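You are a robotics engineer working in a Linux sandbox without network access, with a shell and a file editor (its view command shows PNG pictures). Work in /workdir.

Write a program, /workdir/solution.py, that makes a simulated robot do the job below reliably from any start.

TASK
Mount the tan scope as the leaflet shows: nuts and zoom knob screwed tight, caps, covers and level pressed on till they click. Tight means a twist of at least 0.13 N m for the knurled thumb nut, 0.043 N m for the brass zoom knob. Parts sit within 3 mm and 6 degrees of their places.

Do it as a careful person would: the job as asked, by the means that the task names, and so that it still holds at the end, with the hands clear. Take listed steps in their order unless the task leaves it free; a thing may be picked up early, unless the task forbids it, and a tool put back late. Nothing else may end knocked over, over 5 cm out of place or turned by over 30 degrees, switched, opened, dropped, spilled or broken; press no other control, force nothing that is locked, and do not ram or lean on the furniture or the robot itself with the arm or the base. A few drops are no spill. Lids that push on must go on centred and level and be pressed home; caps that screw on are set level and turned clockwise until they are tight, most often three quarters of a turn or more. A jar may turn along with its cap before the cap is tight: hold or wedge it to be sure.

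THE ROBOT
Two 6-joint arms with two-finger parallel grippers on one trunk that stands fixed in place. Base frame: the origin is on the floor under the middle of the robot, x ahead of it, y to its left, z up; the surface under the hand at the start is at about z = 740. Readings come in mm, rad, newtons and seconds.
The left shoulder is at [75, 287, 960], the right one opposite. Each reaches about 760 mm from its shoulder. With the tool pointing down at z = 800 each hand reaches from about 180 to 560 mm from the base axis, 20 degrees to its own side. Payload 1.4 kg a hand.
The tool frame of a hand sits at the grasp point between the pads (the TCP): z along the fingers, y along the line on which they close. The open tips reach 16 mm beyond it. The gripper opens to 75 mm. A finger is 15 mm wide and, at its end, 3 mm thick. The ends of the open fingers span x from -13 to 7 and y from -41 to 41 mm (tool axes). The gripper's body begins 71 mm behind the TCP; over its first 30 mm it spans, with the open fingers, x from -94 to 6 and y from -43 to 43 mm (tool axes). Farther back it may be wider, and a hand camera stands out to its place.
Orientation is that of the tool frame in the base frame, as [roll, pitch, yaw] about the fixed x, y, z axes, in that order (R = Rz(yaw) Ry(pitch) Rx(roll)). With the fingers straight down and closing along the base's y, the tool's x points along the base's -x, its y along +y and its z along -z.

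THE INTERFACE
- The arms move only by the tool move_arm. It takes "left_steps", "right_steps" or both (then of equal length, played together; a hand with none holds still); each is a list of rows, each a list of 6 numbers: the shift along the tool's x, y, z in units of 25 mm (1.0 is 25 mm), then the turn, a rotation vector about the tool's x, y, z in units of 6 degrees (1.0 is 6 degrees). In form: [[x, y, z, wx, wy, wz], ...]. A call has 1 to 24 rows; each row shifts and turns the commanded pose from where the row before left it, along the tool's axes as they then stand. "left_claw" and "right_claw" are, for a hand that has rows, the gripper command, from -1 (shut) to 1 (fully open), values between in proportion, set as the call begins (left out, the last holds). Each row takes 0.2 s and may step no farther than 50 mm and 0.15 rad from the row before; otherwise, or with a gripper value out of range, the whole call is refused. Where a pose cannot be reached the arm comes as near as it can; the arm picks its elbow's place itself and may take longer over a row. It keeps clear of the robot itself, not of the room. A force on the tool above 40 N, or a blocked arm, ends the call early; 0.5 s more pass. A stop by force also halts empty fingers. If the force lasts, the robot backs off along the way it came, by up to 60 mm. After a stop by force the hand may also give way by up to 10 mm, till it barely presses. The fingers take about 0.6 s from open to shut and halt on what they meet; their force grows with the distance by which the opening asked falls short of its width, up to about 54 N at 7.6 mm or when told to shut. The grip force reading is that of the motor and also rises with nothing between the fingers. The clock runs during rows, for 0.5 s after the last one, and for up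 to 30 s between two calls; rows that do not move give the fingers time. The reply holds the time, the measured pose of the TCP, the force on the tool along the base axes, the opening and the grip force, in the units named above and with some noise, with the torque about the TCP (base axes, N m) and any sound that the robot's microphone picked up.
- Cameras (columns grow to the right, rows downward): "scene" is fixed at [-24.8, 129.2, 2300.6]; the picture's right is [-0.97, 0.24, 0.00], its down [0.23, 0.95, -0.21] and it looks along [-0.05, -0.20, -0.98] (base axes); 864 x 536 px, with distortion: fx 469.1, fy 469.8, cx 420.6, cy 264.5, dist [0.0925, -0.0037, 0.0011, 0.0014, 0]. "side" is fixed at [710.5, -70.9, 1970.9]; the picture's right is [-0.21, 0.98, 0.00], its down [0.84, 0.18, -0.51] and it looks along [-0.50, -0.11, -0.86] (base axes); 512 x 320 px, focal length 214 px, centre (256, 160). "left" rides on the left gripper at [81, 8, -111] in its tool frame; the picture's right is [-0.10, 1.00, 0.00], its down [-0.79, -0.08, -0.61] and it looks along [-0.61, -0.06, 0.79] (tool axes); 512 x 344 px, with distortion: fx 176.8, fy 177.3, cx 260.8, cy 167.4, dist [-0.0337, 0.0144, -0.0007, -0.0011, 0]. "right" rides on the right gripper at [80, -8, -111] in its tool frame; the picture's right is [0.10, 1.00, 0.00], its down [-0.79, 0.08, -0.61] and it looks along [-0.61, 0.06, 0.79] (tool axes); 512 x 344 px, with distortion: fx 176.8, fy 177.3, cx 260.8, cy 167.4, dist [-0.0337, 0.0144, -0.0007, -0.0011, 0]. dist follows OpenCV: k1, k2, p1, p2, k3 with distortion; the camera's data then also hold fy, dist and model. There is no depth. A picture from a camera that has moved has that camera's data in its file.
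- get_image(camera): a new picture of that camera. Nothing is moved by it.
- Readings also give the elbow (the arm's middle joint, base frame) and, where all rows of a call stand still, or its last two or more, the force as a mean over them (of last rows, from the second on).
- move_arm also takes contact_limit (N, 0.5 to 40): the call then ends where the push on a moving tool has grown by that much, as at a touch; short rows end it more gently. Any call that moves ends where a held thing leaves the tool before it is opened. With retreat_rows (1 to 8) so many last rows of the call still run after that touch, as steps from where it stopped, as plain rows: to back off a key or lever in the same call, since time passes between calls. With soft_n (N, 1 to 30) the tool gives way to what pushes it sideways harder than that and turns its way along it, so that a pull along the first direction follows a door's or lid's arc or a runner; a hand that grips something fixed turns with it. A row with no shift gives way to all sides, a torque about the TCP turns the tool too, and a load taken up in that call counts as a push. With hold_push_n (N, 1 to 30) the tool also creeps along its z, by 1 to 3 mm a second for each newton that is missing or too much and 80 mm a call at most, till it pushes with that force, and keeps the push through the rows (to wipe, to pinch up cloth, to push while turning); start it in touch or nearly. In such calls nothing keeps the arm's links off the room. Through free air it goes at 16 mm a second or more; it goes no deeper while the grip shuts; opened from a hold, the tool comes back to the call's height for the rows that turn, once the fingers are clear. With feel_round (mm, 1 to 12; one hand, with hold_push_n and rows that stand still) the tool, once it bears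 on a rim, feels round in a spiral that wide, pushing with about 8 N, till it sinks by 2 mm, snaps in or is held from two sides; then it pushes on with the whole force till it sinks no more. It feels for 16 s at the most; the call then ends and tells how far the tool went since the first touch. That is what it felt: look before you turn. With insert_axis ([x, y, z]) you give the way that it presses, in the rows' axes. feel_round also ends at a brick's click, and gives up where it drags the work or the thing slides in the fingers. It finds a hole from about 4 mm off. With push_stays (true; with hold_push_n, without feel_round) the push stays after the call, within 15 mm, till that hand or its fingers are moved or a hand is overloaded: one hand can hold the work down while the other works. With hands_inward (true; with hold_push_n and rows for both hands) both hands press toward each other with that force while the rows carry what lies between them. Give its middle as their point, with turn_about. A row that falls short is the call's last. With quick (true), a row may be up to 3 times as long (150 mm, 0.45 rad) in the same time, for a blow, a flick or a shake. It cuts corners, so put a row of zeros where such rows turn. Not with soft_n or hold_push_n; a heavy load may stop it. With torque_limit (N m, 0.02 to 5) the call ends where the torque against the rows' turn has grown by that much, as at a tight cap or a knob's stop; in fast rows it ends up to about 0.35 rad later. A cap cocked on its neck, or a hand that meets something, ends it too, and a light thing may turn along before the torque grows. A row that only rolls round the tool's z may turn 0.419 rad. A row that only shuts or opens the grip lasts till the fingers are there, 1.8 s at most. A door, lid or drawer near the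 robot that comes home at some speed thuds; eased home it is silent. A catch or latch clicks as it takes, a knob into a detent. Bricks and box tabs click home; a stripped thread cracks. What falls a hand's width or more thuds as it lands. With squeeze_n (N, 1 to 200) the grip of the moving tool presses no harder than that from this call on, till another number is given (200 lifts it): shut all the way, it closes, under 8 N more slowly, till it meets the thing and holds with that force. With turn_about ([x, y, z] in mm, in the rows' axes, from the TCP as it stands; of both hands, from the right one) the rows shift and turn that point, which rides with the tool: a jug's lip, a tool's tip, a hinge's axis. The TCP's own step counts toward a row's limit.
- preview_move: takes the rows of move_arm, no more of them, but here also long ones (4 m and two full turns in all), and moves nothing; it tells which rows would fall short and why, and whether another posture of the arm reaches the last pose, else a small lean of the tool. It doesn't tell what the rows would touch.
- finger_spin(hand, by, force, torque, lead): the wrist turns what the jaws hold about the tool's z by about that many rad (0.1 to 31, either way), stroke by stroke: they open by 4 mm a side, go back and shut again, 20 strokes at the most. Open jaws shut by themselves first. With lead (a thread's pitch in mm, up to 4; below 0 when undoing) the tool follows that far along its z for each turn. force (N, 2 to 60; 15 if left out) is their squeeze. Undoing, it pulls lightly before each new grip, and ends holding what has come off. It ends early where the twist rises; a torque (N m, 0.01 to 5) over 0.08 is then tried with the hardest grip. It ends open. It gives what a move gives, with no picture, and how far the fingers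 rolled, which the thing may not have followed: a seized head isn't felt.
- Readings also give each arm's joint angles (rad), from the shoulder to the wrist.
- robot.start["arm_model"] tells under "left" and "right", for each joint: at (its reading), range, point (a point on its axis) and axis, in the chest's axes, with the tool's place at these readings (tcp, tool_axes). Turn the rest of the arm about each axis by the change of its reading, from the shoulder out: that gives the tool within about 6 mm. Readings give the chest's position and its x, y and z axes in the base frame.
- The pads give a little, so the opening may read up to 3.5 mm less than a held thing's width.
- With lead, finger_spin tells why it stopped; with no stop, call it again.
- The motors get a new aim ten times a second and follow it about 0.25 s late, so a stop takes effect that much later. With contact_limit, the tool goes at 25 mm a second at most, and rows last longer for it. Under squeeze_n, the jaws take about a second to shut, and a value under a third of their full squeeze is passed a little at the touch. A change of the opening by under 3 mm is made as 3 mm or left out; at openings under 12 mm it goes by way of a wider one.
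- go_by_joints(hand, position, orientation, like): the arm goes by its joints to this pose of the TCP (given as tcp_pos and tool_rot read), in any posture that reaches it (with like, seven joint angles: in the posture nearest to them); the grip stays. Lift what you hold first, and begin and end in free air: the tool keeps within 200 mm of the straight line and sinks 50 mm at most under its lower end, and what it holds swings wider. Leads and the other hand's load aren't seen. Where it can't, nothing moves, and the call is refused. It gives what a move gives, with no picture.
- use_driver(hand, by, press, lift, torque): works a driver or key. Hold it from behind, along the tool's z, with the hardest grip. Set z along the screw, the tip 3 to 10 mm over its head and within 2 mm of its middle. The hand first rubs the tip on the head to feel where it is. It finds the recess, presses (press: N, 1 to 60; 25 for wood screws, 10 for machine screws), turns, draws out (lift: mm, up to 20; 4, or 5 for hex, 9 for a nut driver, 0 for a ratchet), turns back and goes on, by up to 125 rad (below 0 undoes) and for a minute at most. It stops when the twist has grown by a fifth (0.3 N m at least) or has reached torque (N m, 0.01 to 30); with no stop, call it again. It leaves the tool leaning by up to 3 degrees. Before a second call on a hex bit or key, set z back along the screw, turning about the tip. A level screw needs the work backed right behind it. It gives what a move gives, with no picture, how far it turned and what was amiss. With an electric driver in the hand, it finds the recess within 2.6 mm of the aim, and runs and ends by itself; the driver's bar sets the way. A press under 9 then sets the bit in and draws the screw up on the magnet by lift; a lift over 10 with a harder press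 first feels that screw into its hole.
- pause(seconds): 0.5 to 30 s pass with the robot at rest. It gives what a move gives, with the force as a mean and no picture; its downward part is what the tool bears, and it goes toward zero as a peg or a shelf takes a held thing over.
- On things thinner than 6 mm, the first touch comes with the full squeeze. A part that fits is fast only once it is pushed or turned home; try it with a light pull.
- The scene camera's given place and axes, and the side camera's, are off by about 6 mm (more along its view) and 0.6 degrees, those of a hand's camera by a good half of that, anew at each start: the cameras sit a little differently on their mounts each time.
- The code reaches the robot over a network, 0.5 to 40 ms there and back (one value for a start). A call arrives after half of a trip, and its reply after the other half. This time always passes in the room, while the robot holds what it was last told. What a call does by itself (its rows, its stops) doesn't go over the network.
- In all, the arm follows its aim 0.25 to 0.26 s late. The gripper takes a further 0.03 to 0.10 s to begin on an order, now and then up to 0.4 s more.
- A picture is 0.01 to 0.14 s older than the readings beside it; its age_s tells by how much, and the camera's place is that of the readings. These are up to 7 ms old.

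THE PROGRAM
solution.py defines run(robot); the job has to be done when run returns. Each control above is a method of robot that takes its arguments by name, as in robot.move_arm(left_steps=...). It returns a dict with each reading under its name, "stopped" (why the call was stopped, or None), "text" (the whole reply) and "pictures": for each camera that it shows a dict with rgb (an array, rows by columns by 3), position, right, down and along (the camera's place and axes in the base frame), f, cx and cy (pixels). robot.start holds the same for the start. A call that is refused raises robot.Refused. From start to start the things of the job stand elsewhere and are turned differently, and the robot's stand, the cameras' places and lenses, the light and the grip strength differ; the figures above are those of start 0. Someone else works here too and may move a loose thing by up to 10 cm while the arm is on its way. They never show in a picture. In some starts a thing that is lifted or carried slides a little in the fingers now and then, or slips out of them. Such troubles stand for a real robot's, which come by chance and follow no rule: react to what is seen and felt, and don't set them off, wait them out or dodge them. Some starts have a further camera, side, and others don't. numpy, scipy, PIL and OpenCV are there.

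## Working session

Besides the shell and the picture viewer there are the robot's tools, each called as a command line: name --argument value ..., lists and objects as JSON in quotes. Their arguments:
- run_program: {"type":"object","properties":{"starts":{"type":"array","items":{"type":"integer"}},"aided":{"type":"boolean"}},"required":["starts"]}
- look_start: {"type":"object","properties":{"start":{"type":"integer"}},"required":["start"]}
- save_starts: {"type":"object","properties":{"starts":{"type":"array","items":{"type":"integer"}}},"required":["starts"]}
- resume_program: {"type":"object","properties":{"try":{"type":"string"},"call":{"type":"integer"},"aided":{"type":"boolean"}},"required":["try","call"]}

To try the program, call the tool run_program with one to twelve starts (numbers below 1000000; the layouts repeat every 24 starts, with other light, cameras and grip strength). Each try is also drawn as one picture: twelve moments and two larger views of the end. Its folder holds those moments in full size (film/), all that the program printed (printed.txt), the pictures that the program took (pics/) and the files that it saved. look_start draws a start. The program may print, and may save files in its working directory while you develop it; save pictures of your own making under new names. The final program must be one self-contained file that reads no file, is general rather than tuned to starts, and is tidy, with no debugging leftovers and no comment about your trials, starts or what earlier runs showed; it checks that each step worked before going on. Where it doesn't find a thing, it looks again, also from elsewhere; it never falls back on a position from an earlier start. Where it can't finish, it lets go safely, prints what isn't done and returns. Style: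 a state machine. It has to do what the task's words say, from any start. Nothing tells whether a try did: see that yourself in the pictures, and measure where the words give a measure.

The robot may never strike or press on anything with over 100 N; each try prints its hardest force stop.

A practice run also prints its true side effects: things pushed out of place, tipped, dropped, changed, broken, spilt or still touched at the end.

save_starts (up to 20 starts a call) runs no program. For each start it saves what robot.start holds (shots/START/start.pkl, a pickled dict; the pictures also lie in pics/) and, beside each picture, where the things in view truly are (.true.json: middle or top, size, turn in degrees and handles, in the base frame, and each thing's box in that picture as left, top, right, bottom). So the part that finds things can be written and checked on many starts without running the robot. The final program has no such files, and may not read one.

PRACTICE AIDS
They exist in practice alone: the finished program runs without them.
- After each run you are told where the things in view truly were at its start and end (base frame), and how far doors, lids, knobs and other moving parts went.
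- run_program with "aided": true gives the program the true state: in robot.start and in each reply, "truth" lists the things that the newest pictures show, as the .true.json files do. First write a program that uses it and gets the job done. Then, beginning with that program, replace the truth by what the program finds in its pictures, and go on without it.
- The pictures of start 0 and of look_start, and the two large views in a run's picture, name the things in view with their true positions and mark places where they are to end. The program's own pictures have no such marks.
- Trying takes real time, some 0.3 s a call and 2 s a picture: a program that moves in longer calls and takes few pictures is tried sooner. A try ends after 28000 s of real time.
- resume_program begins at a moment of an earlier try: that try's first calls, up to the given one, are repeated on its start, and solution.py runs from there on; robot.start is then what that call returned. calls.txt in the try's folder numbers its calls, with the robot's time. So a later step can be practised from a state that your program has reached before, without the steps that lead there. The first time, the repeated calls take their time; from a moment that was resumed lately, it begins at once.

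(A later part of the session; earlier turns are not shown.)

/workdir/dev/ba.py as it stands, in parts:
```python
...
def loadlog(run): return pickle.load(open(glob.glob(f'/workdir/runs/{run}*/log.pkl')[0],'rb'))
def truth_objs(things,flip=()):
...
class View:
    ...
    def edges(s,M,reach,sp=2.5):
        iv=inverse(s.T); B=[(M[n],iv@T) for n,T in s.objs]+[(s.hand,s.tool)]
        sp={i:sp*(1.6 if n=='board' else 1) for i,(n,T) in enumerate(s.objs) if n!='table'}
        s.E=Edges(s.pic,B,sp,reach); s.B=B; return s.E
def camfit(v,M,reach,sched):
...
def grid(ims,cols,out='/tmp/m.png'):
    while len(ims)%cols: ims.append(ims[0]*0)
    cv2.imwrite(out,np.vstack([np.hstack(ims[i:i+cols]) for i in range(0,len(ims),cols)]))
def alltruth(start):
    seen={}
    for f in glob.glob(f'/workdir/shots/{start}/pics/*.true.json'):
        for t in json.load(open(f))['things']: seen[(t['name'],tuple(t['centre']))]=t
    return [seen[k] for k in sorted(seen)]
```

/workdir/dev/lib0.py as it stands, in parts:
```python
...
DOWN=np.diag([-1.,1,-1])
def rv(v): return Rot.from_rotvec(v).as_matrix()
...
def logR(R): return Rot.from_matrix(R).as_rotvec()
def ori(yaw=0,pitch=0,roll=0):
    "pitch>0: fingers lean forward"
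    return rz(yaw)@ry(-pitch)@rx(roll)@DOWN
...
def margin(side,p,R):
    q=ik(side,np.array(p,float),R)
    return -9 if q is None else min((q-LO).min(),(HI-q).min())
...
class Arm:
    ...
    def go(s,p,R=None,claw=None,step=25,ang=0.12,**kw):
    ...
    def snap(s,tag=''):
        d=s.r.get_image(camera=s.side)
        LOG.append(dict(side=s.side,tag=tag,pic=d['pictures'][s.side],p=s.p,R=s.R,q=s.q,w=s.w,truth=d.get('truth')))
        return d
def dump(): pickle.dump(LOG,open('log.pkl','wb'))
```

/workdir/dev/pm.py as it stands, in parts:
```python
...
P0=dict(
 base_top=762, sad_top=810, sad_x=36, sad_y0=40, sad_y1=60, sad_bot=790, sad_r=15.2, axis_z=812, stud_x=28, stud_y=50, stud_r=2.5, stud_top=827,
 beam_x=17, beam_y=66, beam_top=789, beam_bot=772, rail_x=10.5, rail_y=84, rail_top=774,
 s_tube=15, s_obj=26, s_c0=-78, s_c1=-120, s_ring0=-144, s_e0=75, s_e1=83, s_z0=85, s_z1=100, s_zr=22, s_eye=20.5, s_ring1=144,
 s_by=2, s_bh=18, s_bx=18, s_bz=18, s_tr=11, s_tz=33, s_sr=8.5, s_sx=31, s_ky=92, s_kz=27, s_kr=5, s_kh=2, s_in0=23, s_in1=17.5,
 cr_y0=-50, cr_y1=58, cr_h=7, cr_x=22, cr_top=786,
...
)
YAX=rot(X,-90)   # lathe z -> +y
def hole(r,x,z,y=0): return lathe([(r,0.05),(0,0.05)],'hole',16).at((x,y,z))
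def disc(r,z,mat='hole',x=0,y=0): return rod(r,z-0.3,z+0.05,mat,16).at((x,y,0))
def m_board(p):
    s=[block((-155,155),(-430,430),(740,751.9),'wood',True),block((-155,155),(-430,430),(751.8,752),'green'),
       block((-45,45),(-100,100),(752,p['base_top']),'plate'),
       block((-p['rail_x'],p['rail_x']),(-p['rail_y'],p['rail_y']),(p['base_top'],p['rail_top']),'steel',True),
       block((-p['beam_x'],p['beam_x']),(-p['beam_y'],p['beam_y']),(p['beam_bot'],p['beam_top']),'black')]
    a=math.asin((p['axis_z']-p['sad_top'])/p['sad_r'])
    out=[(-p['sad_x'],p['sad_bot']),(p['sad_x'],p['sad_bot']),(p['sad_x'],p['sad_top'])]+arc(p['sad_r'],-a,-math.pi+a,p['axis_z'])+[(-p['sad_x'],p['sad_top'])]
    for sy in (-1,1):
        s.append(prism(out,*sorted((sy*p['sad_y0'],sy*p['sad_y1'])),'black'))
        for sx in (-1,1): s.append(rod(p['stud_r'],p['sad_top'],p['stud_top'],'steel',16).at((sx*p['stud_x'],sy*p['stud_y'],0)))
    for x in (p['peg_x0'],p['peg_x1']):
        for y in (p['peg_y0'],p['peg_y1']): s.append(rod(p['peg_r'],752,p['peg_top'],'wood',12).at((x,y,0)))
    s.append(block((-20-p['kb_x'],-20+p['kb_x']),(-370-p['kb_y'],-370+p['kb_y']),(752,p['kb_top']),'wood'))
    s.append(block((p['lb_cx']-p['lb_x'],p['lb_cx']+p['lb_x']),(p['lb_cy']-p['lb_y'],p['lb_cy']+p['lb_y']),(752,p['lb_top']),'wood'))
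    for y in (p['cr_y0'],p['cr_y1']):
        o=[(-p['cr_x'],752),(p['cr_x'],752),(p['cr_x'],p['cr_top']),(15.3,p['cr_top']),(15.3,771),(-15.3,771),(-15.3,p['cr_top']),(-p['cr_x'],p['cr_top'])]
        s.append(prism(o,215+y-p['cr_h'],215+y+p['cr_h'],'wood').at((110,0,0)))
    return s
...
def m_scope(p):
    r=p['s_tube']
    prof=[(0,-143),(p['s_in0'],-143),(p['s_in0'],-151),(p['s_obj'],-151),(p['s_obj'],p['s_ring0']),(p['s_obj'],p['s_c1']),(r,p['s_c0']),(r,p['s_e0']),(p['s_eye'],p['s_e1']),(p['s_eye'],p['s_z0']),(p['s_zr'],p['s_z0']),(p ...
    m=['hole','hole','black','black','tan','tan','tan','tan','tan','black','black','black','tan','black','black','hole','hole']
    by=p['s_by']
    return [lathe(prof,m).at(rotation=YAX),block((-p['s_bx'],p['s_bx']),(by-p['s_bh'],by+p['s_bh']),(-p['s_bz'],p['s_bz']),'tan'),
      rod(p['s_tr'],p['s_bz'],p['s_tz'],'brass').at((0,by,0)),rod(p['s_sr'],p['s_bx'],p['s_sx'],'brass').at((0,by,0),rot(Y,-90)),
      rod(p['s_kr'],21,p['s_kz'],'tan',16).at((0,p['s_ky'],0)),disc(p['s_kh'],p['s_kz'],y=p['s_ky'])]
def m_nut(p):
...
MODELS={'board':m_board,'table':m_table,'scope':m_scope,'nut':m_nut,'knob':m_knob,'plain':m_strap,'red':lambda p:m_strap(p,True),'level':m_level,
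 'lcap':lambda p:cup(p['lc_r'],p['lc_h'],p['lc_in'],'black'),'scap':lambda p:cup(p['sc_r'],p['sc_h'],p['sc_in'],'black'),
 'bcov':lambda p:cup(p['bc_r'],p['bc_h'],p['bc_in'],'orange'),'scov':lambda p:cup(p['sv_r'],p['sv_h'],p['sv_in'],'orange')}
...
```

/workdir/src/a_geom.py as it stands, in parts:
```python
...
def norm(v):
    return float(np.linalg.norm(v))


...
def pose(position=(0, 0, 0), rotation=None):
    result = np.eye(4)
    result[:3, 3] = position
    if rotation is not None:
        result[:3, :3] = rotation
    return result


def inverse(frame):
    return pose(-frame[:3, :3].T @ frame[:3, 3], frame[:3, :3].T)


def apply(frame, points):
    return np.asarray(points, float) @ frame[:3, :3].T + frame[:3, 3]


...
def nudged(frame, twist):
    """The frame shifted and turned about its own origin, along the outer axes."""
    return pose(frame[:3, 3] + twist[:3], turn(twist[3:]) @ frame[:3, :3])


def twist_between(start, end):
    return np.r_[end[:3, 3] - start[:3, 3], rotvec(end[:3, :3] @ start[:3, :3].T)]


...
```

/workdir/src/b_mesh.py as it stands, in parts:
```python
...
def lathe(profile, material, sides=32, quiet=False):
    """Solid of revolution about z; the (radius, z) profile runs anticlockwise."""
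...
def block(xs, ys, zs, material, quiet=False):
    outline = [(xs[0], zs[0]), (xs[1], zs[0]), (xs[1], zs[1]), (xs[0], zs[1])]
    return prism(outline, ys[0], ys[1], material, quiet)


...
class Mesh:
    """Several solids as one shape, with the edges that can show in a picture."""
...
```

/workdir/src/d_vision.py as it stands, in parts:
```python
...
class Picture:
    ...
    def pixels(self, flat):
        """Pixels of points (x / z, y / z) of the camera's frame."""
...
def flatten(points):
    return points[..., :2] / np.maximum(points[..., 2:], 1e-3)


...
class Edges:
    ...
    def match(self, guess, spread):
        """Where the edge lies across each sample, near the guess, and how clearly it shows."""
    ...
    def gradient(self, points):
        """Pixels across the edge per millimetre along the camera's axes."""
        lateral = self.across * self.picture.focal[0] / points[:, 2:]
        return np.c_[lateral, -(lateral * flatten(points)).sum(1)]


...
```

View /tmp/m.png

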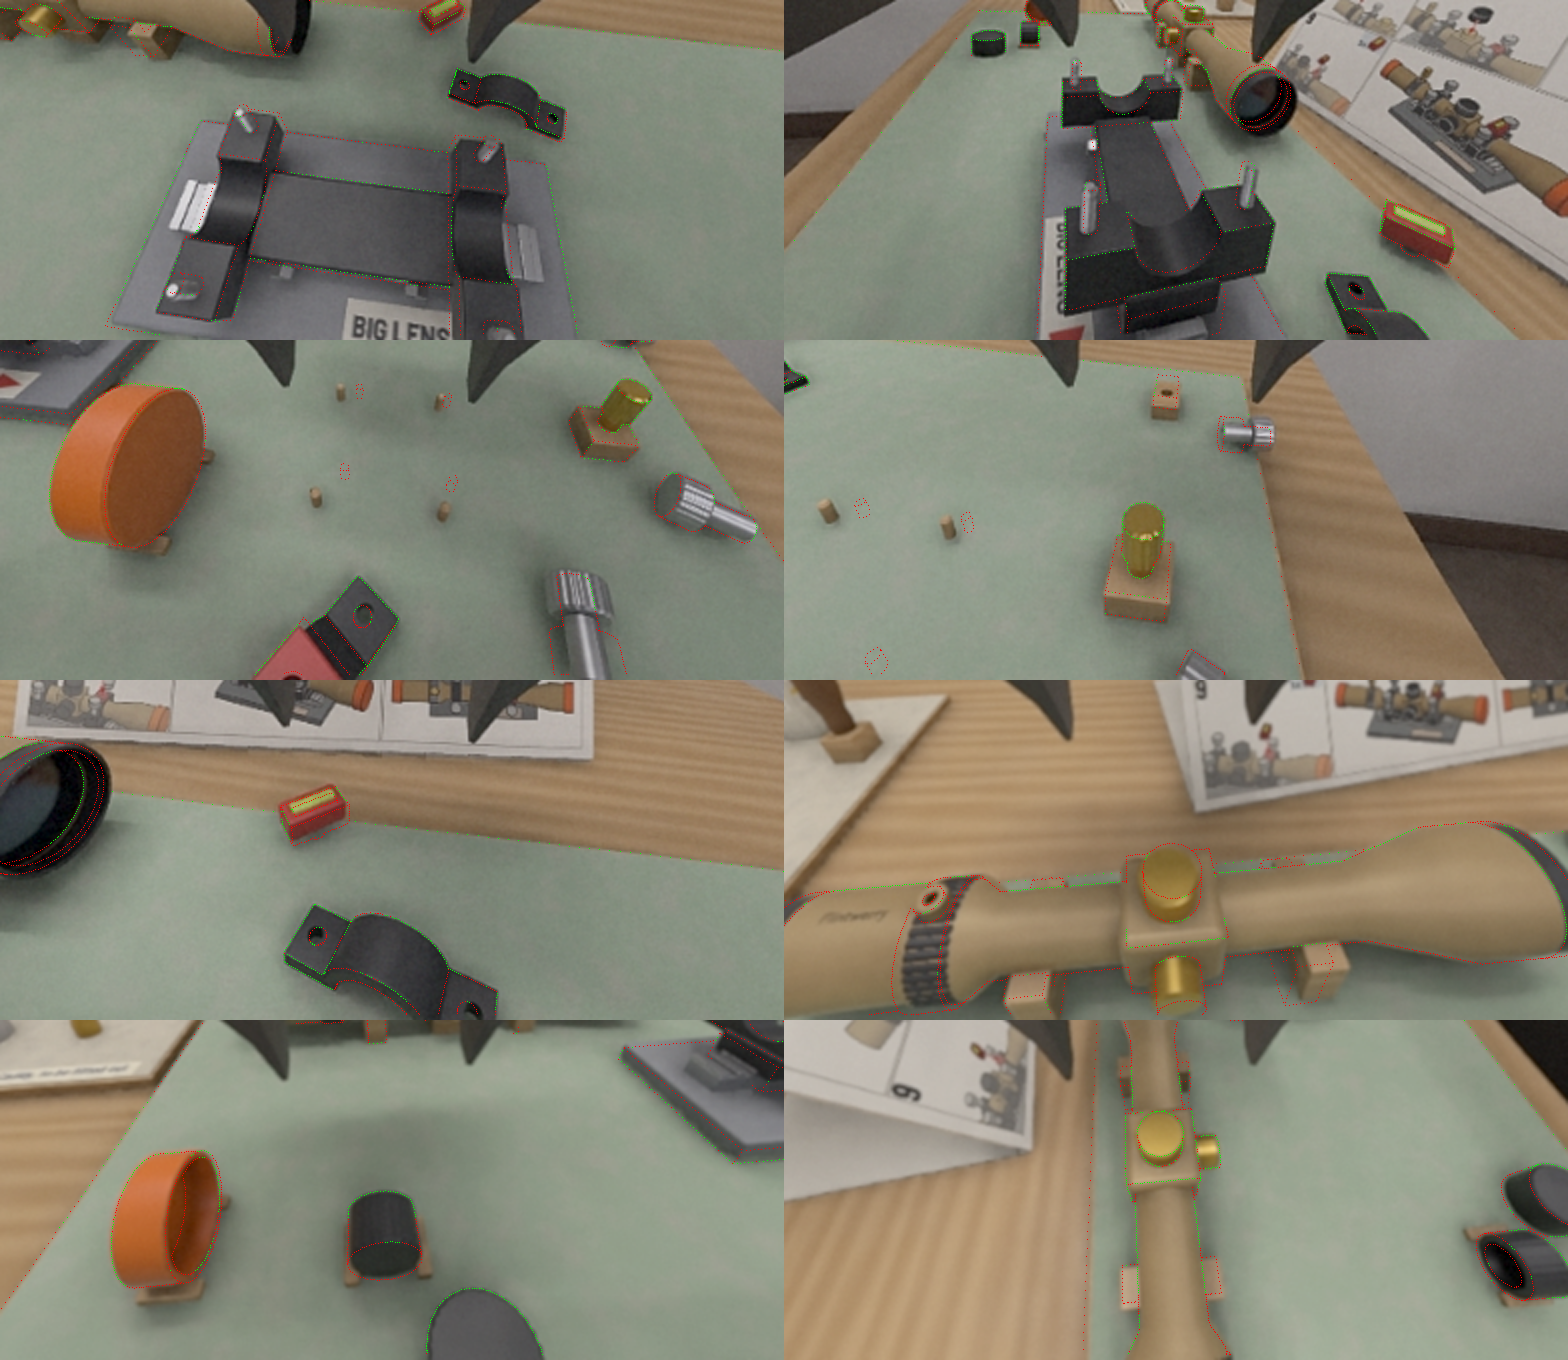

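```bash
cd /workdir; cat >> dev/ba.py <<'E'
def verts(n,p): return np.vstack([s.vertices for s in MODELS[n](p)])
def bundle(V,P,sched,fixed=(),Pprior=None,sig=3.0):
    keys=[k for k in P if k not in fixed]; Pprior=Pprior or dict(P)
    OL={}
    for v in V:
        if id(v.objs) not in OL: OL[id(v.objs)]=(v.objs,[T.copy() for n,T in v.objs])
    for reach,sg in sched:
        M={n:Mesh(f(P)) for n,f in MODELS.items()}
        dV={n:np.stack([(verts(n,{**P,k:P[k]+.01})-M[n].vertices)/.01 for k in keys],-1) for n in MODELS}
        K=len(keys); off={}; N=K
        for k,(o,_) in OL.items(): off[k]=N; N+=6*len(o)
        c0=N; N+=6*len(V); H=np.zeros((N,N)); b=np.zeros(N); tot=[0,0,0]
        for vi,v in enumerate(V):
            E=v.edges(M,reach)
            if not len(E.flat): continue
            m,c=E.match(np.zeros(len(E.flat)),sg); w=E.weight*c/(1+(m/(0.5*sg))**2)
            W=apply(v.T,E.points); g=E.gradient(E.points)@v.T[:3,:3].T
            no=len(v.objs); J=np.zeros((len(m),K+6*no+6)); J[:,-6:]=-np.c_[g,np.cross(W-v.T[:3,3],g)]
            for oi,(n,T) in enumerate(v.objs):
                s=E.owner==oi
                if not s.any(): continue
                e=M[n].edges[E.edge[s]]; a=E.along[s][:,None,None]
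                J[s,:K]=np.einsum('nc,nck->nk',g[s]@T[:3,:3],dV[n][e[:,0]]*(1-a)+dV[n][e[:,1]]*a)
                J[s,K+6*oi:K+6*oi+6]=np.c_[g[s],np.cross(W[s]-T[:3,3],g[s])]
            ix=np.r_[:K,off[id(v.objs)]+np.arange(6*no),c0+6*vi+np.arange(6)]
            H[np.ix_(ix,ix)]+=J.T@(J*w[:,None]); b[ix]+=J.T@(w*m); v.fit=(np.sqrt((w*m*m).sum()/w.sum()),w.sum()/E.weight.sum())
            v.H=J[:,-6:].T@(J[:,-6:]*w[:,None])
            tot=np.add(tot,[(w*m*m).sum(),w.sum(),E.weight.sum()])
        def pri(i,s,d): i=np.asarray(i); H[i,i]+=1/np.asarray(s)**2; b[i]-=np.asarray(d)/np.asarray(s)**2
        pri(np.arange(K),[sig]*K,[P[k]-Pprior[k] for k in keys])
        for k,(o,o0) in OL.items():
            for oi,(n,T) in enumerate(o):
                s=[1e-3]*6 if n in('board','table') else [.15,.15,.15,.003,.003,.003]
                pri(off[k]+6*oi+np.arange(6),s,twist_between(o0[oi],T))
        for vi,v in enumerate(V): pri(c0+6*vi+np.arange(6),[8]*3+[.06]*3,twist_between(v.pic.given,v.T))
        d=np.linalg.solve(H,b)
        for i,k in enumerate(keys): P[k]+=d[i]
        for k,(o,_) in OL.items():
            for oi,(n,T) in enumerate(o): o[oi]=(n,nudged(T,d[off[k]+6*oi:][:6]))
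        for vi,v in enumerate(V): v.T=nudged(v.T,d[c0+6*vi:][:6])
    sd=np.sqrt(np.diag(np.linalg.inv(H))[:K])
    print('rms',np.sqrt(tot[0]/tot[1]),'share',tot[1]/tot[2])
    return dict(zip(keys,sd))
def fixnuts(V,M):
    o=V[0].objs
    for oi,(n,T) in enumerate(o):
        if n!='nut': continue
        sc=[]
        for F in (np.eye(4),pose(rotation=rot(X,180))):
            o[oi]=(n,T@F); s=0
            for v in V:
                E=v.edges(M,3); k=E.owner==oi
                if k.any(): m,c=E.match(np.zeros(len(k)),1.5); s+=(E.weight*c/(1+m*m))[k&(E.materials[:,0]!=E.materials[:,1])].sum()
            sc.append(s)
        o[oi]=(n,T if sc[0]>sc[1] else T@pose(rotation=rot(X,180)))
E
cat > dev/e4.py <<'E'
def run(robot):
    L=Arm(robot,'left'); A=Arm(robot,'right')
    th={t['name']:t for t in robot.start['truth']}
    B=np.array(th['green work board']['centre'][:2]+[0.])
    rng=np.random.default_rng(int(robot.start['left_tcp_pos'][0]*10))
    def view(A,tgt,yaw,lean,dist,down,roll=0,zmin=0):
        R=ori(yaw,lean,roll); a=np.radians(down)
        cam=B+tgt-dist*(R@[-np.sin(a),0,np.cos(a)]); p=cam-R@[80,0,-111]
        pts=[p+R@[0,0,16],cam+[0,0,-22],p+R@[-94,0,-45]]
        for x in pts:
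            rel=x-B; lim=842 if (abs(rel[0])<100 and abs(rel[1])<150) or (rel[0]>30 and rel[1]>10) or (rel[0]<0 and (abs(rel[1]+164)<70 or abs(rel[1]-364)<70)) else 812
            if x[2]<lim or rel[0]>190: return False
        if margin(A.side,p,R)<0.05: return False
        mid=(A.cp+p)/2; mid[2]=max(A.cp[2],p[2])+25; Rm=A.cR@rv(logR(A.cR.T@R)/2)
        if margin(A.side,mid,Rm)<0.02: return False
        A.go(mid,Rm,step=40,ang=.14); A.go(p,R); A.go(p,R); A.snap(); return True
    def tour(A,tgts):
        for tgt,n in tgts:
            k=0
            for _ in range(400):
                if view(A,np.array(tgt,float),rng.uniform(-100,100),rng.uniform(-15,50),rng.uniform(100,190),rng.uniform(5,25),rng.uniform(-15,15)): k+=1
                if k>=n: break
    L.go([300,400,980],DOWN); A.go([330,-300,960],DOWN)
    A.snap(); L.snap()
    tour(A,[([0,0,800],6),([-50,-200,770],3),([-20,-350,770],4),([80,-300,760],3),([100,-120,760],3)])
    A.go(A.cp*[1,1,0]+[0,0,930]); A.go([300,-400,960],DOWN)
    tour(L,[([-60,330,770],4),([110,300,800],4),([110,200,800],4),([110,100,800],2),([0,30,800],4)])
    dump()
E
cat dev/lib0.py dev/e4.py > solution.py
cat > /tmp/t.py <<'E'
exec(open('/workdir/dev/ba.py').read())
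P=dict(P0); P.update(peg_x0=-60,peg_x1=-10,peg_y0=-232,peg_y1=-283,lb_cx=110,cr_y0=-54,cr_y1=57,s_by=0,s_ky=90)
M={n:Mesh(f(P)) for n,f in MODELS.items()}
L=loadlog('005'); O=truth_objs(alltruth(7))
V=[View(L[i],O) for i in range(4,31)]
for v in V: camfit(v,M,12,[8,8,6,6,4,4,3])
fixnuts(V,M)
sd=bundle(V,P,[(8,6)]*3+[(6,4)]*3+[(4,2.5)]*4+[(3,1.5)]*4)
print(' '.join(f'{k}={P[k]:.1f}' +('?' if sd[k]>.4 else '') for k in sd))
for v in V:
    d=twist_between(v.pic.given,v.T); print(np.array(v.fit),d[:3],d[3:]/DEG)
pickle.dump(P,open('/workdir/dev/P.pkl','wb'))
E
python3 /tmp/t.py
```

```text
rms 0.4405272880938144 share 0.4681691641506515
base_top=765.9 sad_top=811.2 sad_x=36.0 sad_y0=42.5 sad_y1=62.2 sad_bot=788.8 sad_r=15.2 axis_z=811.5 stud_x=29.1 stud_y=52.3 stud_r=1.9 stud_top=827.2 beam_x=16.9 beam_y=64.0 beam_top=791.8 beam_bot=773.8 rail_x=10.5? rail_y=84.0? rail_top=774.0? s_tube=15.3 s_obj=27.6 s_c0=-73.1? s_c1=-120.4? s_ring0=-147.0 s_e0=75.6? s_e1=83.6? s_z0=87.5 s_z1=102.9 s_zr=21.3 s_eye=20.7 s_ring1=155.2 s_by=4.7 s_bh=19.3 s_bx=18.2 s_bz=18.5 s_tr=11.4 s_tz=32.2 s_sr=8.4 s_sx=30.1 s_ky=95.4 s_kz=27.8 s_kr=5.6 s_kh=1.4? s_in0=24.4 s_in1=17.5? cr_y0=-59.4? cr_y1=58.7 cr_h=7.5 cr_x=23.0 cr_top=783.2 n_r=10.4 n_sr=1.0 n_h=10.4 n_hole=4.2 k_r=7.3 k_z0=-0.1? k_sr=5.0 k_z1=-8.2? k_tr=2.0? kb_x=11.7 kb_y=10.5 kb_top=767.1? lb_x=14.7 lb_y=8.7 lb_top=763.8 lb_cx=101.6 lb_cy=-371.8 peg_x0=-69.1 peg_x1=-9.5 peg_y0=-231.3 peg_y1=-286.5 peg_r=2.2 peg_top=762.9? st_t=7.0 st_ri=15.3? st_ro=20.7 st_c=-0.5 st_w=9.7 st_x=35.8 st_hole=2.9 seat_x=11.0 seat_z0=19.7? seat_z1=26.9 seat_hole=3.5? seat_w=9.9 l_x=14.7 l_y=7.8 l_z0=8.4? l_z1=20.0 l_vx=11.0 l_vy=3.2 l_vz=20.4 l_pr=4.3? lc_r=16.9 lc_h=19.9? lc_in=12.0? sc_r=13.8 sc_h=19.1 sc_in=13.5 bc_r=29.1 bc_h=17.2 bc_in=29.1 sv_r=24.2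 sv_h=17.1 sv_in=23.8
[0.41 0.52] [-4.09  5.3   0.5 ] [-1.58 -2.29  0.34]
[0.36 0.51] [-3.61  4.54  1.93] [-1.49 -1.99 -0.19]
[0.41 0.47] [-4.88  4.32  3.3 ] [-1.17 -1.77 -0.55]
[0.42 0.48] [-4.5   2.71  3.8 ] [-1.07 -1.78 -0.5 ]
[0.41 0.57] [-2.56  2.1   7.83] [-1.34 -2.04 -0.53]
[0.41 0.6 ] [-1.78  4.02  8.65] [-1.19 -2.36 -0.18]
[0.49 0.5 ] [-3.94  6.16  6.36] [-0.36 -2.5   0.27]
[0.45 0.53] [-2.11  0.64  2.65] [-1.33 -1.82  0.22]
[0.44 0.54] [-1.93  0.65  2.84] [-1.58 -1.64  0.24]
[0.42 0.47] [-1.9  -0.31  3.83] [-1.6  -1.17  0.02]
[0.36 0.6 ] [-2.36  1.41  5.43] [-1.63 -0.9  -0.17]
[0.3  0.65] [-2.84  0.84  4.65] [-1.69 -1.05 -0.67]
[0.27 0.72] [-3.13  1.69  3.47] [-1.33 -1.88 -0.  ]
[0.39 0.51] [-4.37  1.34  1.85] [-0.77 -2.45  0.47]
[0.39 0.55] [-3.19  2.64  5.61] [-1.37 -1.8  -0.53]
[0.4 0.5] [1.15 0.63 7.06] [-1.4  -2.03  0.41]
[0.53 0.32] [-5.63  1.54 -1.97] [-0.94 -2.11  0.34]
[0.44 0.27] [-2.51 -2.09 -0.81] [-0.37 -1.4   0.47]
[0.49 0.45] [-6.68  0.81 -0.37] [-1.37 -1.84 -0.28]
[0.54 0.36] [-8.01 -0.73 -6.01] [-0.84 -3.92 -0.5 ]
[0.49 0.43] [-4.58  3.56  2.  ] [0.23 0.18 0.32]
[0.51 0.41] [-4.19  2.76  0.04] [-0.62 -0.04  0.92]
[0.51 0.37] [-4.99 -5.2   1.87] [-0.02 -1.74  0.75]
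[0.47 0.42] [-4.48 -2.95  4.65] [ 0.3  -1.25  1.1 ]
[0.5  0.34] [-2.66  7.52  6.16] [ 0.6  -0.08  0.31]
[0.47 0.31] [ 4.01 -5.43  3.81] [ 0.47 -1.92  0.79]
[0.52 0.46] [-8.71  3.54  3.14] [-0.28 -0.4   0.97]
```

run_program --starts '[9,2,16]' --aided true

```text
start 9: the program ran to its end; ended at 144 s after 154 calls; force stops 0; side effects: none; picture: runs/007_start9/film.png
truly, at the start (base frame, mm): tan scope middle [490.0, 185.0, 789.0], turned -90.0 degrees; plain ring strap middle [559.0, -472.0, 750.0], turned 1.0 degrees; ring strap with red seat middle [276.0, -288.0, 765.0], turned -142.0 degrees; knurled thumb nut middle [498.0, -101.0, 762.0], turned 50.0 degrees; knurled thumb nut middle [287.0, -149.0, 762.0], turned 75.0 degrees; knurled thumb nut middle [302.0, -31.0, 762.0], turned 41.0 degrees; knurled thumb nut middle [258.0, -353.0, 762.0], turned 99.0 degrees; red spirit level middle [402.0, -274.0, 761.0], turned 94.0 degrees; brass zoom knob middle [360.0, -400.0, 776.0], turned -90.0 degrees; large turret cap middle [239.0, 168.0, 762.0], turned 162.0 degrees; small turret cap middle [310.0, 251.0, 766.0], turned -90.0 degrees; big lens cover middle [306.0, -194.0, 781.0], turned 0.0 degrees; small lens cover middle [321.0, 334.0, 775.0], turned 0.0 degrees; scope mount jig middle [380.0, -30.0, 789.0], turned -90.0 degrees; green work board middle [380.0, -30.0, 761.0], turned -90.0 degrees
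truly, at the end (base frame, mm): tan scope middle [490.0, 185.0, 789.0], turned -90.0 degrees; plain ring strap middle [559.0, -472.0, 750.0], turned 1.0 degrees; ring strap with red seat middle [276.0, -288.0, 765.0], turned -142.0 degrees; knurled thumb nut middle [498.0, -101.0, 762.0], turned 50.0 degrees; knurled thumb nut middle [287.0, -149.0, 762.0], turned 75.0 degrees; knurled thumb nut middle [302.0, -31.0, 762.0], turned 41.0 degrees; knurled thumb nut middle [258.0, -353.0, 762.0], turned 99.0 degrees; red spirit level middle [402.0, -274.0, 761.0], turned 94.0 degrees; brass zoom knob middle [360.0, -400.0, 776.0], turned -90.0 degrees; large turret cap middle [239.0, 168.0, 762.0], turned 162.0 degrees; small turret cap middle [310.0, 251.0, 766.0], turned -90.0 degrees; big lens cover middle [306.0, -194.0, 781.0], turned 0.0 degrees; small lens cover middle [321.0, 334.0, 775.0], turned 0.0 degrees; scope mount jig middle [380.0, -30.0, 789.0], turned -90.0 degrees; green work board middle [380.0, -30.0, 761.0], turned -90.0 degrees; scope leaflet middle [705.0, -128.0, 873.0], turned -90.0 degrees

start 2: the program ran to its end; ended at 155 s after 154 calls; force stops 0; side effects: none; picture: runs/007_start2/film.png
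truly, at the start (base frame, mm): tan scope middle [540.0, 185.0, 789.0], turned -90.0 degrees; plain ring strap middle [407.0, -266.0, 762.0], turned -179.0 degrees; ring strap with red seat middle [572.0, -38.0, 765.0], turned 141.0 degrees; knurled thumb nut middle [489.0, -278.0, 762.0], turned -65.0 degrees; knurled thumb nut middle [302.0, -1.0, 762.0], turned 64.0 degrees; knurled thumb nut middle [365.0, -377.0, 762.0], turned -26.0 degrees; knurled thumb nut middle [342.0, -143.0, 762.0], turned 19.0 degrees; red spirit level middle [440.0, -430.0, 761.0], turned 91.0 degrees; brass zoom knob middle [410.0, -400.0, 776.0], turned -90.0 degrees; large turret cap middle [460.0, 348.0, 762.0], turned -77.0 degrees; small turret cap middle [360.0, 251.0, 766.0], turned -90.0 degrees; big lens cover middle [356.0, -194.0, 781.0], turned 0.0 degrees; small lens cover middle [371.0, 334.0, 775.0], turned 0.0 degrees; scope mount jig middle [430.0, -30.0, 789.0], turned -90.0 degrees; green work board middle [430.0, -30.0, 761.0], turned -90.0 degrees
truly, at the end (base frame, mm): tan scope middle [540.0, 185.0, 789.0], turned -90.0 degrees; plain ring strap middle [407.0, -266.0, 762.0], turned -179.0 degrees; ring strap with red seat middle [572.0, -38.0, 765.0], turned 141.0 degrees; knurled thumb nut middle [489.0, -278.0, 762.0], turned -65.0 degrees; knurled thumb nut middle [302.0, -1.0, 762.0], turned 64.0 degrees; knurled thumb nut middle [365.0, -377.0, 762.0], turned -26.0 degrees; knurled thumb nut middle [342.0, -143.0, 762.0], turned 19.0 degrees; red spirit level middle [440.0, -430.0, 761.0], turned 91.0 degrees; brass zoom knob middle [410.0, -400.0, 776.0], turned -90.0 degrees; large turret cap middle [460.0, 348.0, 762.0], turned -77.0 degrees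; small turret cap middle [360.0, 251.0, 766.0], turned -90.0 degrees; big lens cover middle [356.0, -194.0, 781.0], turned 0.0 degrees; small lens cover middle [371.0, 334.0, 775.0], turned 0.0 degrees; scope mount jig middle [430.0, -30.0, 789.0], turned -90.0 degrees; green work board middle [430.0, -30.0, 761.0], turned -90.0 degrees; scope leaflet middle [775.0, -92.0, 873.0], turned -103.0 degrees

start 16: the program ran to its end; ended at 154 s after 154 calls; force stops 0; side effects: none; picture: runs/007_start16/film.png
truly, at the start (base frame, mm): tan scope middle [540.0, 135.0, 789.0], turned -90.0 degrees; plain ring strap middle [563.0, -195.0, 762.0], turned 34.0 degrees; ring strap with red seat middle [537.0, -97.0, 765.0], turned -78.0 degrees; knurled thumb nut middle [311.0, 12.0, 762.0], turned 11.0 degrees; knurled thumb nut middle [308.0, -405.0, 762.0], turned 17.0 degrees; knurled thumb nut middle [460.0, -389.0, 762.0], turned -27.0 degrees; knurled thumb nut middle [348.0, -197.0, 762.0], turned 105.0 degrees; red spirit level middle [518.0, -313.0, 761.0], turned 120.0 degrees; brass zoom knob middle [410.0, -450.0, 776.0], turned -90.0 degrees; large turret cap middle [425.0, 190.0, 762.0], turned 9.0 degrees; small turret cap middle [360.0, 201.0, 766.0], turned -90.0 degrees; big lens cover middle [356.0, -244.0, 781.0], turned 0.0 degrees; small lens cover middle [371.0, 284.0, 775.0], turned 0.0 degrees; scope mount jig middle [430.0, -80.0, 789.0], turned -90.0 degrees; green work board middle [430.0, -80.0, 761.0], turned -90.0 degrees
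truly, at the end (base frame, mm): tan scope middle [540.0, 135.0, 789.0], turned -90.0 degrees; plain ring strap middle [563.0, -195.0, 762.0], turned 34.0 degrees; ring strap with red seat middle [537.0, -97.0, 765.0], turned -78.0 degrees; knurled thumb nut middle [311.0, 12.0, 762.0], turned 11.0 degrees; knurled thumb nut middle [308.0, -405.0, 762.0], turned 17.0 degrees; knurled thumb nut middle [460.0, -389.0, 762.0], turned -27.0 degrees; knurled thumb nut middle [348.0, -197.0, 762.0], turned 105.0 degrees; red spirit level middle [518.0, -313.0, 761.0], turned 120.0 degrees; brass zoom knob middle [410.0, -450.0, 776.0], turned -90.0 degrees; large turret cap middle [425.0, 190.0, 762.0], turned 9.0 degrees; small turret cap middle [360.0, 201.0, 766.0], turned -90.0 degrees; big lens cover middle [356.0, -244.0, 781.0], turned 0.0 degrees; small lens cover middle [371.0, 284.0, 775.0], turned 0.0 degrees; scope mount jig middle [430.0, -80.0, 789.0], turned -90.0 degrees; green work board middle [430.0, -80.0, 761.0], turned -90.0 degrees; scope leaflet middle [779.0, -104.0, 873.0], turned -109.0 degrees
```

```bash
cd /workdir; python3 - <<'E'
import re
s=open('dev/pm.py').read()
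s=s.replace("prof=[(0,-143),(p['s_in0'],-143),(p['s_in0'],-151),(p['s_obj'],-151),","a,b=p['s_end0'],p['s_end1']\n    prof=[(0,a+8),(p['s_in0'],a+8),(p['s_in0'],a),(p['s_obj'],a),")
s=s.replace("(p['s_eye'],151),(p['s_in1'],151),(p['s_in1'],145),(0,145)]","(p['s_eye'],b),(p['s_in1'],b),(p['s_in1'],b-6),(0,b-6)]")
s=s.replace("    return [lathe(prof,m).at(rotation=YAX),","    return [q.at((p['s_dx'],0,p['s_dz'])) for q in [lathe(prof,m).at(rotation=YAX),").replace("disc(p['s_kh'],p['s_kz'],y=p['s_ky'])]","disc(p['s_kh'],p['s_kz'],y=p['s_ky'])]]")
s=s.replace("YAX=rot(X,-90)","""P0.update(s_end0=-152,s_end1=160,s_dx=0,s_dz=0,s_ring0=-146,s_ring1=154,s_z0=87,s_z1=102,s_ky=95,s_by=4,s_obj=27,base_top=766,sad_top=811,sad_y0=42,sad_y1=62,stud_x=29,stud_y=52,beam_top=792,beam_y=64,beam_bot=774,
 peg_x0=-65,peg_x1=-10,peg_y0=-231,peg_y1=-286,peg_top=762,lb_cx=102,lb_top=764,cr_y0=-59,cr_y1=59,cr_top=783,st_t=7,seat_x=11,l_z0=8,l_z1=19.5,l_vz=20,n_h=11,
 lab_x0=-42,lab_x1=-22,lab_y0=-72,lab_y1=-10, tag_x0=-148,tag_x1=-128,tag_y0=-420,tag_y1=-310)
YAX=rot(X,-90)""")
s=s.replace("    a=math.asin((p['axis_z']-p['sad_top'])/p['sad_r'])","    s+=[block((p['lab_x0'],p['lab_x1']),(p['lab_y0'],p['lab_y1']),(p['base_top']-.1,p['base_top']+.1),'label'),block((p['tag_x0'],p['tag_x1']),(p['tag_y0'],p['tag_y1']),(751.9,752.1),'label')]\n    a=math.asin((p['axis_z']-p['sad_top'])/p['sad_r'])")
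open('dev/pm.py','w').write(s)
E
cat > dev/fitall.py <<'E'
exec(open('/workdir/dev/ba.py').read())
P=dict(P0)
M={n:Mesh(f(P)) for n,f in MODELS.items()}
V=[]
for run,st,sk in (('005',7,4),('007_start9',9,0),('007_start2',2,0),('007_start16',16,0)):
    L=loadlog(run); O=truth_objs(alltruth(st)); W=[View(e,O) for e in L[sk:]]
    for i,v in enumerate(W):
        v.name=(st,i+sk); camfit(v,M,20,[14,14,10,10,8,8,6,6]); v.r=camfit(v,M,8,[6,4,4,3,2,2])
    fixnuts(W,M); print(st,np.array([v.r[1] for v in W])); V+=W
sd=bundle(V,P,[(8,6)]*2+[(6,4)]*2+[(4,2.5)]*3+[(3,1.5)]*3,fixed=('axis_z','sad_r'))
print(' '.join(f'{k}={P[k]:.1f}' +('?' if sd[k]>.3 else '') for k in sd))
for v in V: v.E=None; v.B=None
pickle.dump((P,V),open('/workdir/dev/PV.pkl','wb'))
E
time python3 dev/fitall.py
```

```text
7 [0.51 0.5  0.46 0.47 0.53 0.56 0.5  0.5  0.48 0.42 0.53 0.57 0.65 0.45 0.43 0.47 0.31 0.29 0.43 0.35 0.45 0.43 0.41 0.43 0.36 0.37 0.42]
9 [0.44 0.53 0.42 0.36 0.46 0.43 0.3  0.43 0.41 0.5  0.49 0.58 0.44 0.47 0.38 0.6  0.47 0.48 0.43 0.33 0.45 0.45 0.43 0.39 0.35 0.47 0.2  0.46 0.32 0.39 0.43 0.34 0.19
 0.42 0.31 0.39 0.34 0.42 0.37]
2 [0.4  0.59 0.42 0.2  0.41 0.46 0.25 0.42 0.44 0.44 0.43 0.43 0.27 0.29 0.46 0.41 0.57 0.37 0.45 0.44 0.54 0.49 0.42 0.51 0.4  0.36 0.35 0.42 0.41 0.38 0.43 0.3  0.4
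 0.34 0.47 0.27 0.27 0.41 0.44]
16 [0.44 0.62 0.43 0.48 0.41 0.44 0.41 0.41 0.47 0.46 0.46 0.35 0.51 0.48 0.39 0.4  0.42 0.43 0.44 0.43 0.45 0.45 0.44 0.48 0.39 0.47 0.43 0.48 0.36 0.46 0.48 0.44 0.48
 0.5  0.38 0.46 0.47 0.52 0.5 ]
rms 0.4106106495308996 share 0.500901362087972
base_top=766.2 sad_top=811.4 sad_x=35.8 sad_y0=42.4 sad_y1=62.0 sad_bot=789.0 stud_x=29.1 stud_y=52.2 stud_r=2.1 stud_top=827.1 beam_x=16.9 beam_y=63.8 beam_top=791.8 beam_bot=767.1 rail_x=10.5? rail_y=84.0? rail_top=774.0? s_tube=14.9 s_obj=25.4 s_c0=-77.7? s_c1=-120.7? s_ring0=-151.1 s_e0=73.1 s_e1=81.2 s_z0=85.1 s_z1=101.0 s_zr=21.9 s_eye=20.7 s_ring1=152.7 s_by=0.8 s_bh=19.8 s_bx=17.5 s_bz=18.2 s_tr=11.6 s_tz=32.1 s_sr=8.1 s_sx=30.8 s_ky=93.1 s_kz=28.9 s_kr=5.7 s_kh=2.0 s_in0=24.7 s_in1=17.7 cr_y0=-61.4 cr_y1=58.8 cr_h=7.8 cr_x=23.4 cr_top=783.4 n_r=10.0 n_sr=2.1 n_h=11.3 n_hole=3.5 k_r=7.2 k_z0=-0.2? k_sr=4.8 k_z1=-8.4? k_tr=2.6? kb_x=11.9 kb_y=11.9 kb_top=766.2 lb_x=14.7 lb_y=8.9 lb_top=764.1 lb_cx=101.3 lb_cy=-371.1 peg_x0=-70.4 peg_x1=-10.0 peg_y0=-230.4 peg_y1=-285.4 peg_r=2.2 peg_top=763.6 st_t=7.1 st_ri=15.4 st_ro=20.5 st_c=-0.3 st_w=9.6 st_x=35.6 st_hole=2.7 seat_x=10.9 seat_z0=19.0 seat_z1=27.2 seat_hole=3.6? seat_w=9.8 l_x=14.6 l_y=7.6 l_z0=8.2 l_z1=19.7 l_vx=11.0 l_vy=3.3 l_vz=20.2 l_pr=3.9? lc_r=16.9 lc_h=19.6 lc_in=12.0? sc_r=14.0 sc_h=19.0 sc_in=13.9 bc_r=29.1 bc_h=17.6 bc_in=29.1 sv_r=24.0 sv_h=17.5 sv_in=24.0 s_end0=-161.1 s_end1=162.9 s_dx=0.4 s_dz=0.9 lab_x0=-43.1 lab_x1=-24.9 lab_y0=-70.3 lab_y1=0.1 tag_x0=-152.3 tag_x1=-136.4 tag_y0=-417.0 tag_y1=-305.4
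real	1m40.118s
user	3m0.306s
sys	0m3.312s
```

```bash
cd /workdir; cat >> dev/ba.py <<'E'
def closeups(V,M,name,n=4,size=260,wmm=None,skip=0,overlay=True):
    c=[]
    for v in V:
        for nm,T in v.objs:
            if nm!=name.split(':')[0]: continue
            ctr=M[nm].centre if ':' not in name else np.array(eval(name.split(':')[1]))
            p=apply(inverse(v.T)@T,ctr); px=v.pic.pixels(flatten(p))
            if p[2]>30 and 60<px[0]<450 and 22<px[1]<135 and np.abs(flatten(p)).max()<1.2: c.append((np.linalg.norm(p),len(c),v,px,p[2]))
    out=[]
    for _,_,v,px,z in sorted(c)[skip:skip+n]:
        h=int((wmm or 1.25*M[name.split(':')[0]].radius)*177/z); x0,y0=int(px[0])-h,int(px[1])-h
        A=np.float32([[size/2/h,0,(-x0+.5)*size/2/h-.5],[0,size/2/h,(-y0+.5)*size/2/h-.5]])
        im=cv2.warpAffine((255*np.clip(v.pic.rgb[...,::-1]/255,0,1)**.7).astype(np.uint8),A,(size,size),flags=cv2.INTER_CUBIC)
        if overlay:
            E=v.edges(M,3,1.3)
            for q in v.pic.pixels(E.flat)@A[:,:2].T+A[:,2]: cv2.circle(im,(int(round(q[0])),int(round(q[1]))),1,(255,0,0) if name[:3] in('lev','red','bco','sco') else (0,0,255),-1)
        out.append(im[::-1,::-1].copy())
    while len(out)<n: out.append(np.zeros((size,size,3),np.uint8))
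    return out
E
cat > /tmp/t.py <<'E'
exec(open('/workdir/dev/ba.py').read())
P,V=pickle.load(open('/workdir/dev/PV.pkl','rb')); P['n_sr']=5.5
M={n:Mesh(f(P)) for n,f in MODELS.items()}
grid(closeups(V,M,'nut',12,wmm=26)+closeups(V,M,'level',6)+closeups(V,M,'knob',6)+closeups(V,M,'red',3)+closeups(V,M,'scap',3),6)
E
python3 /tmp/t.py
```

```text
(no output)
```

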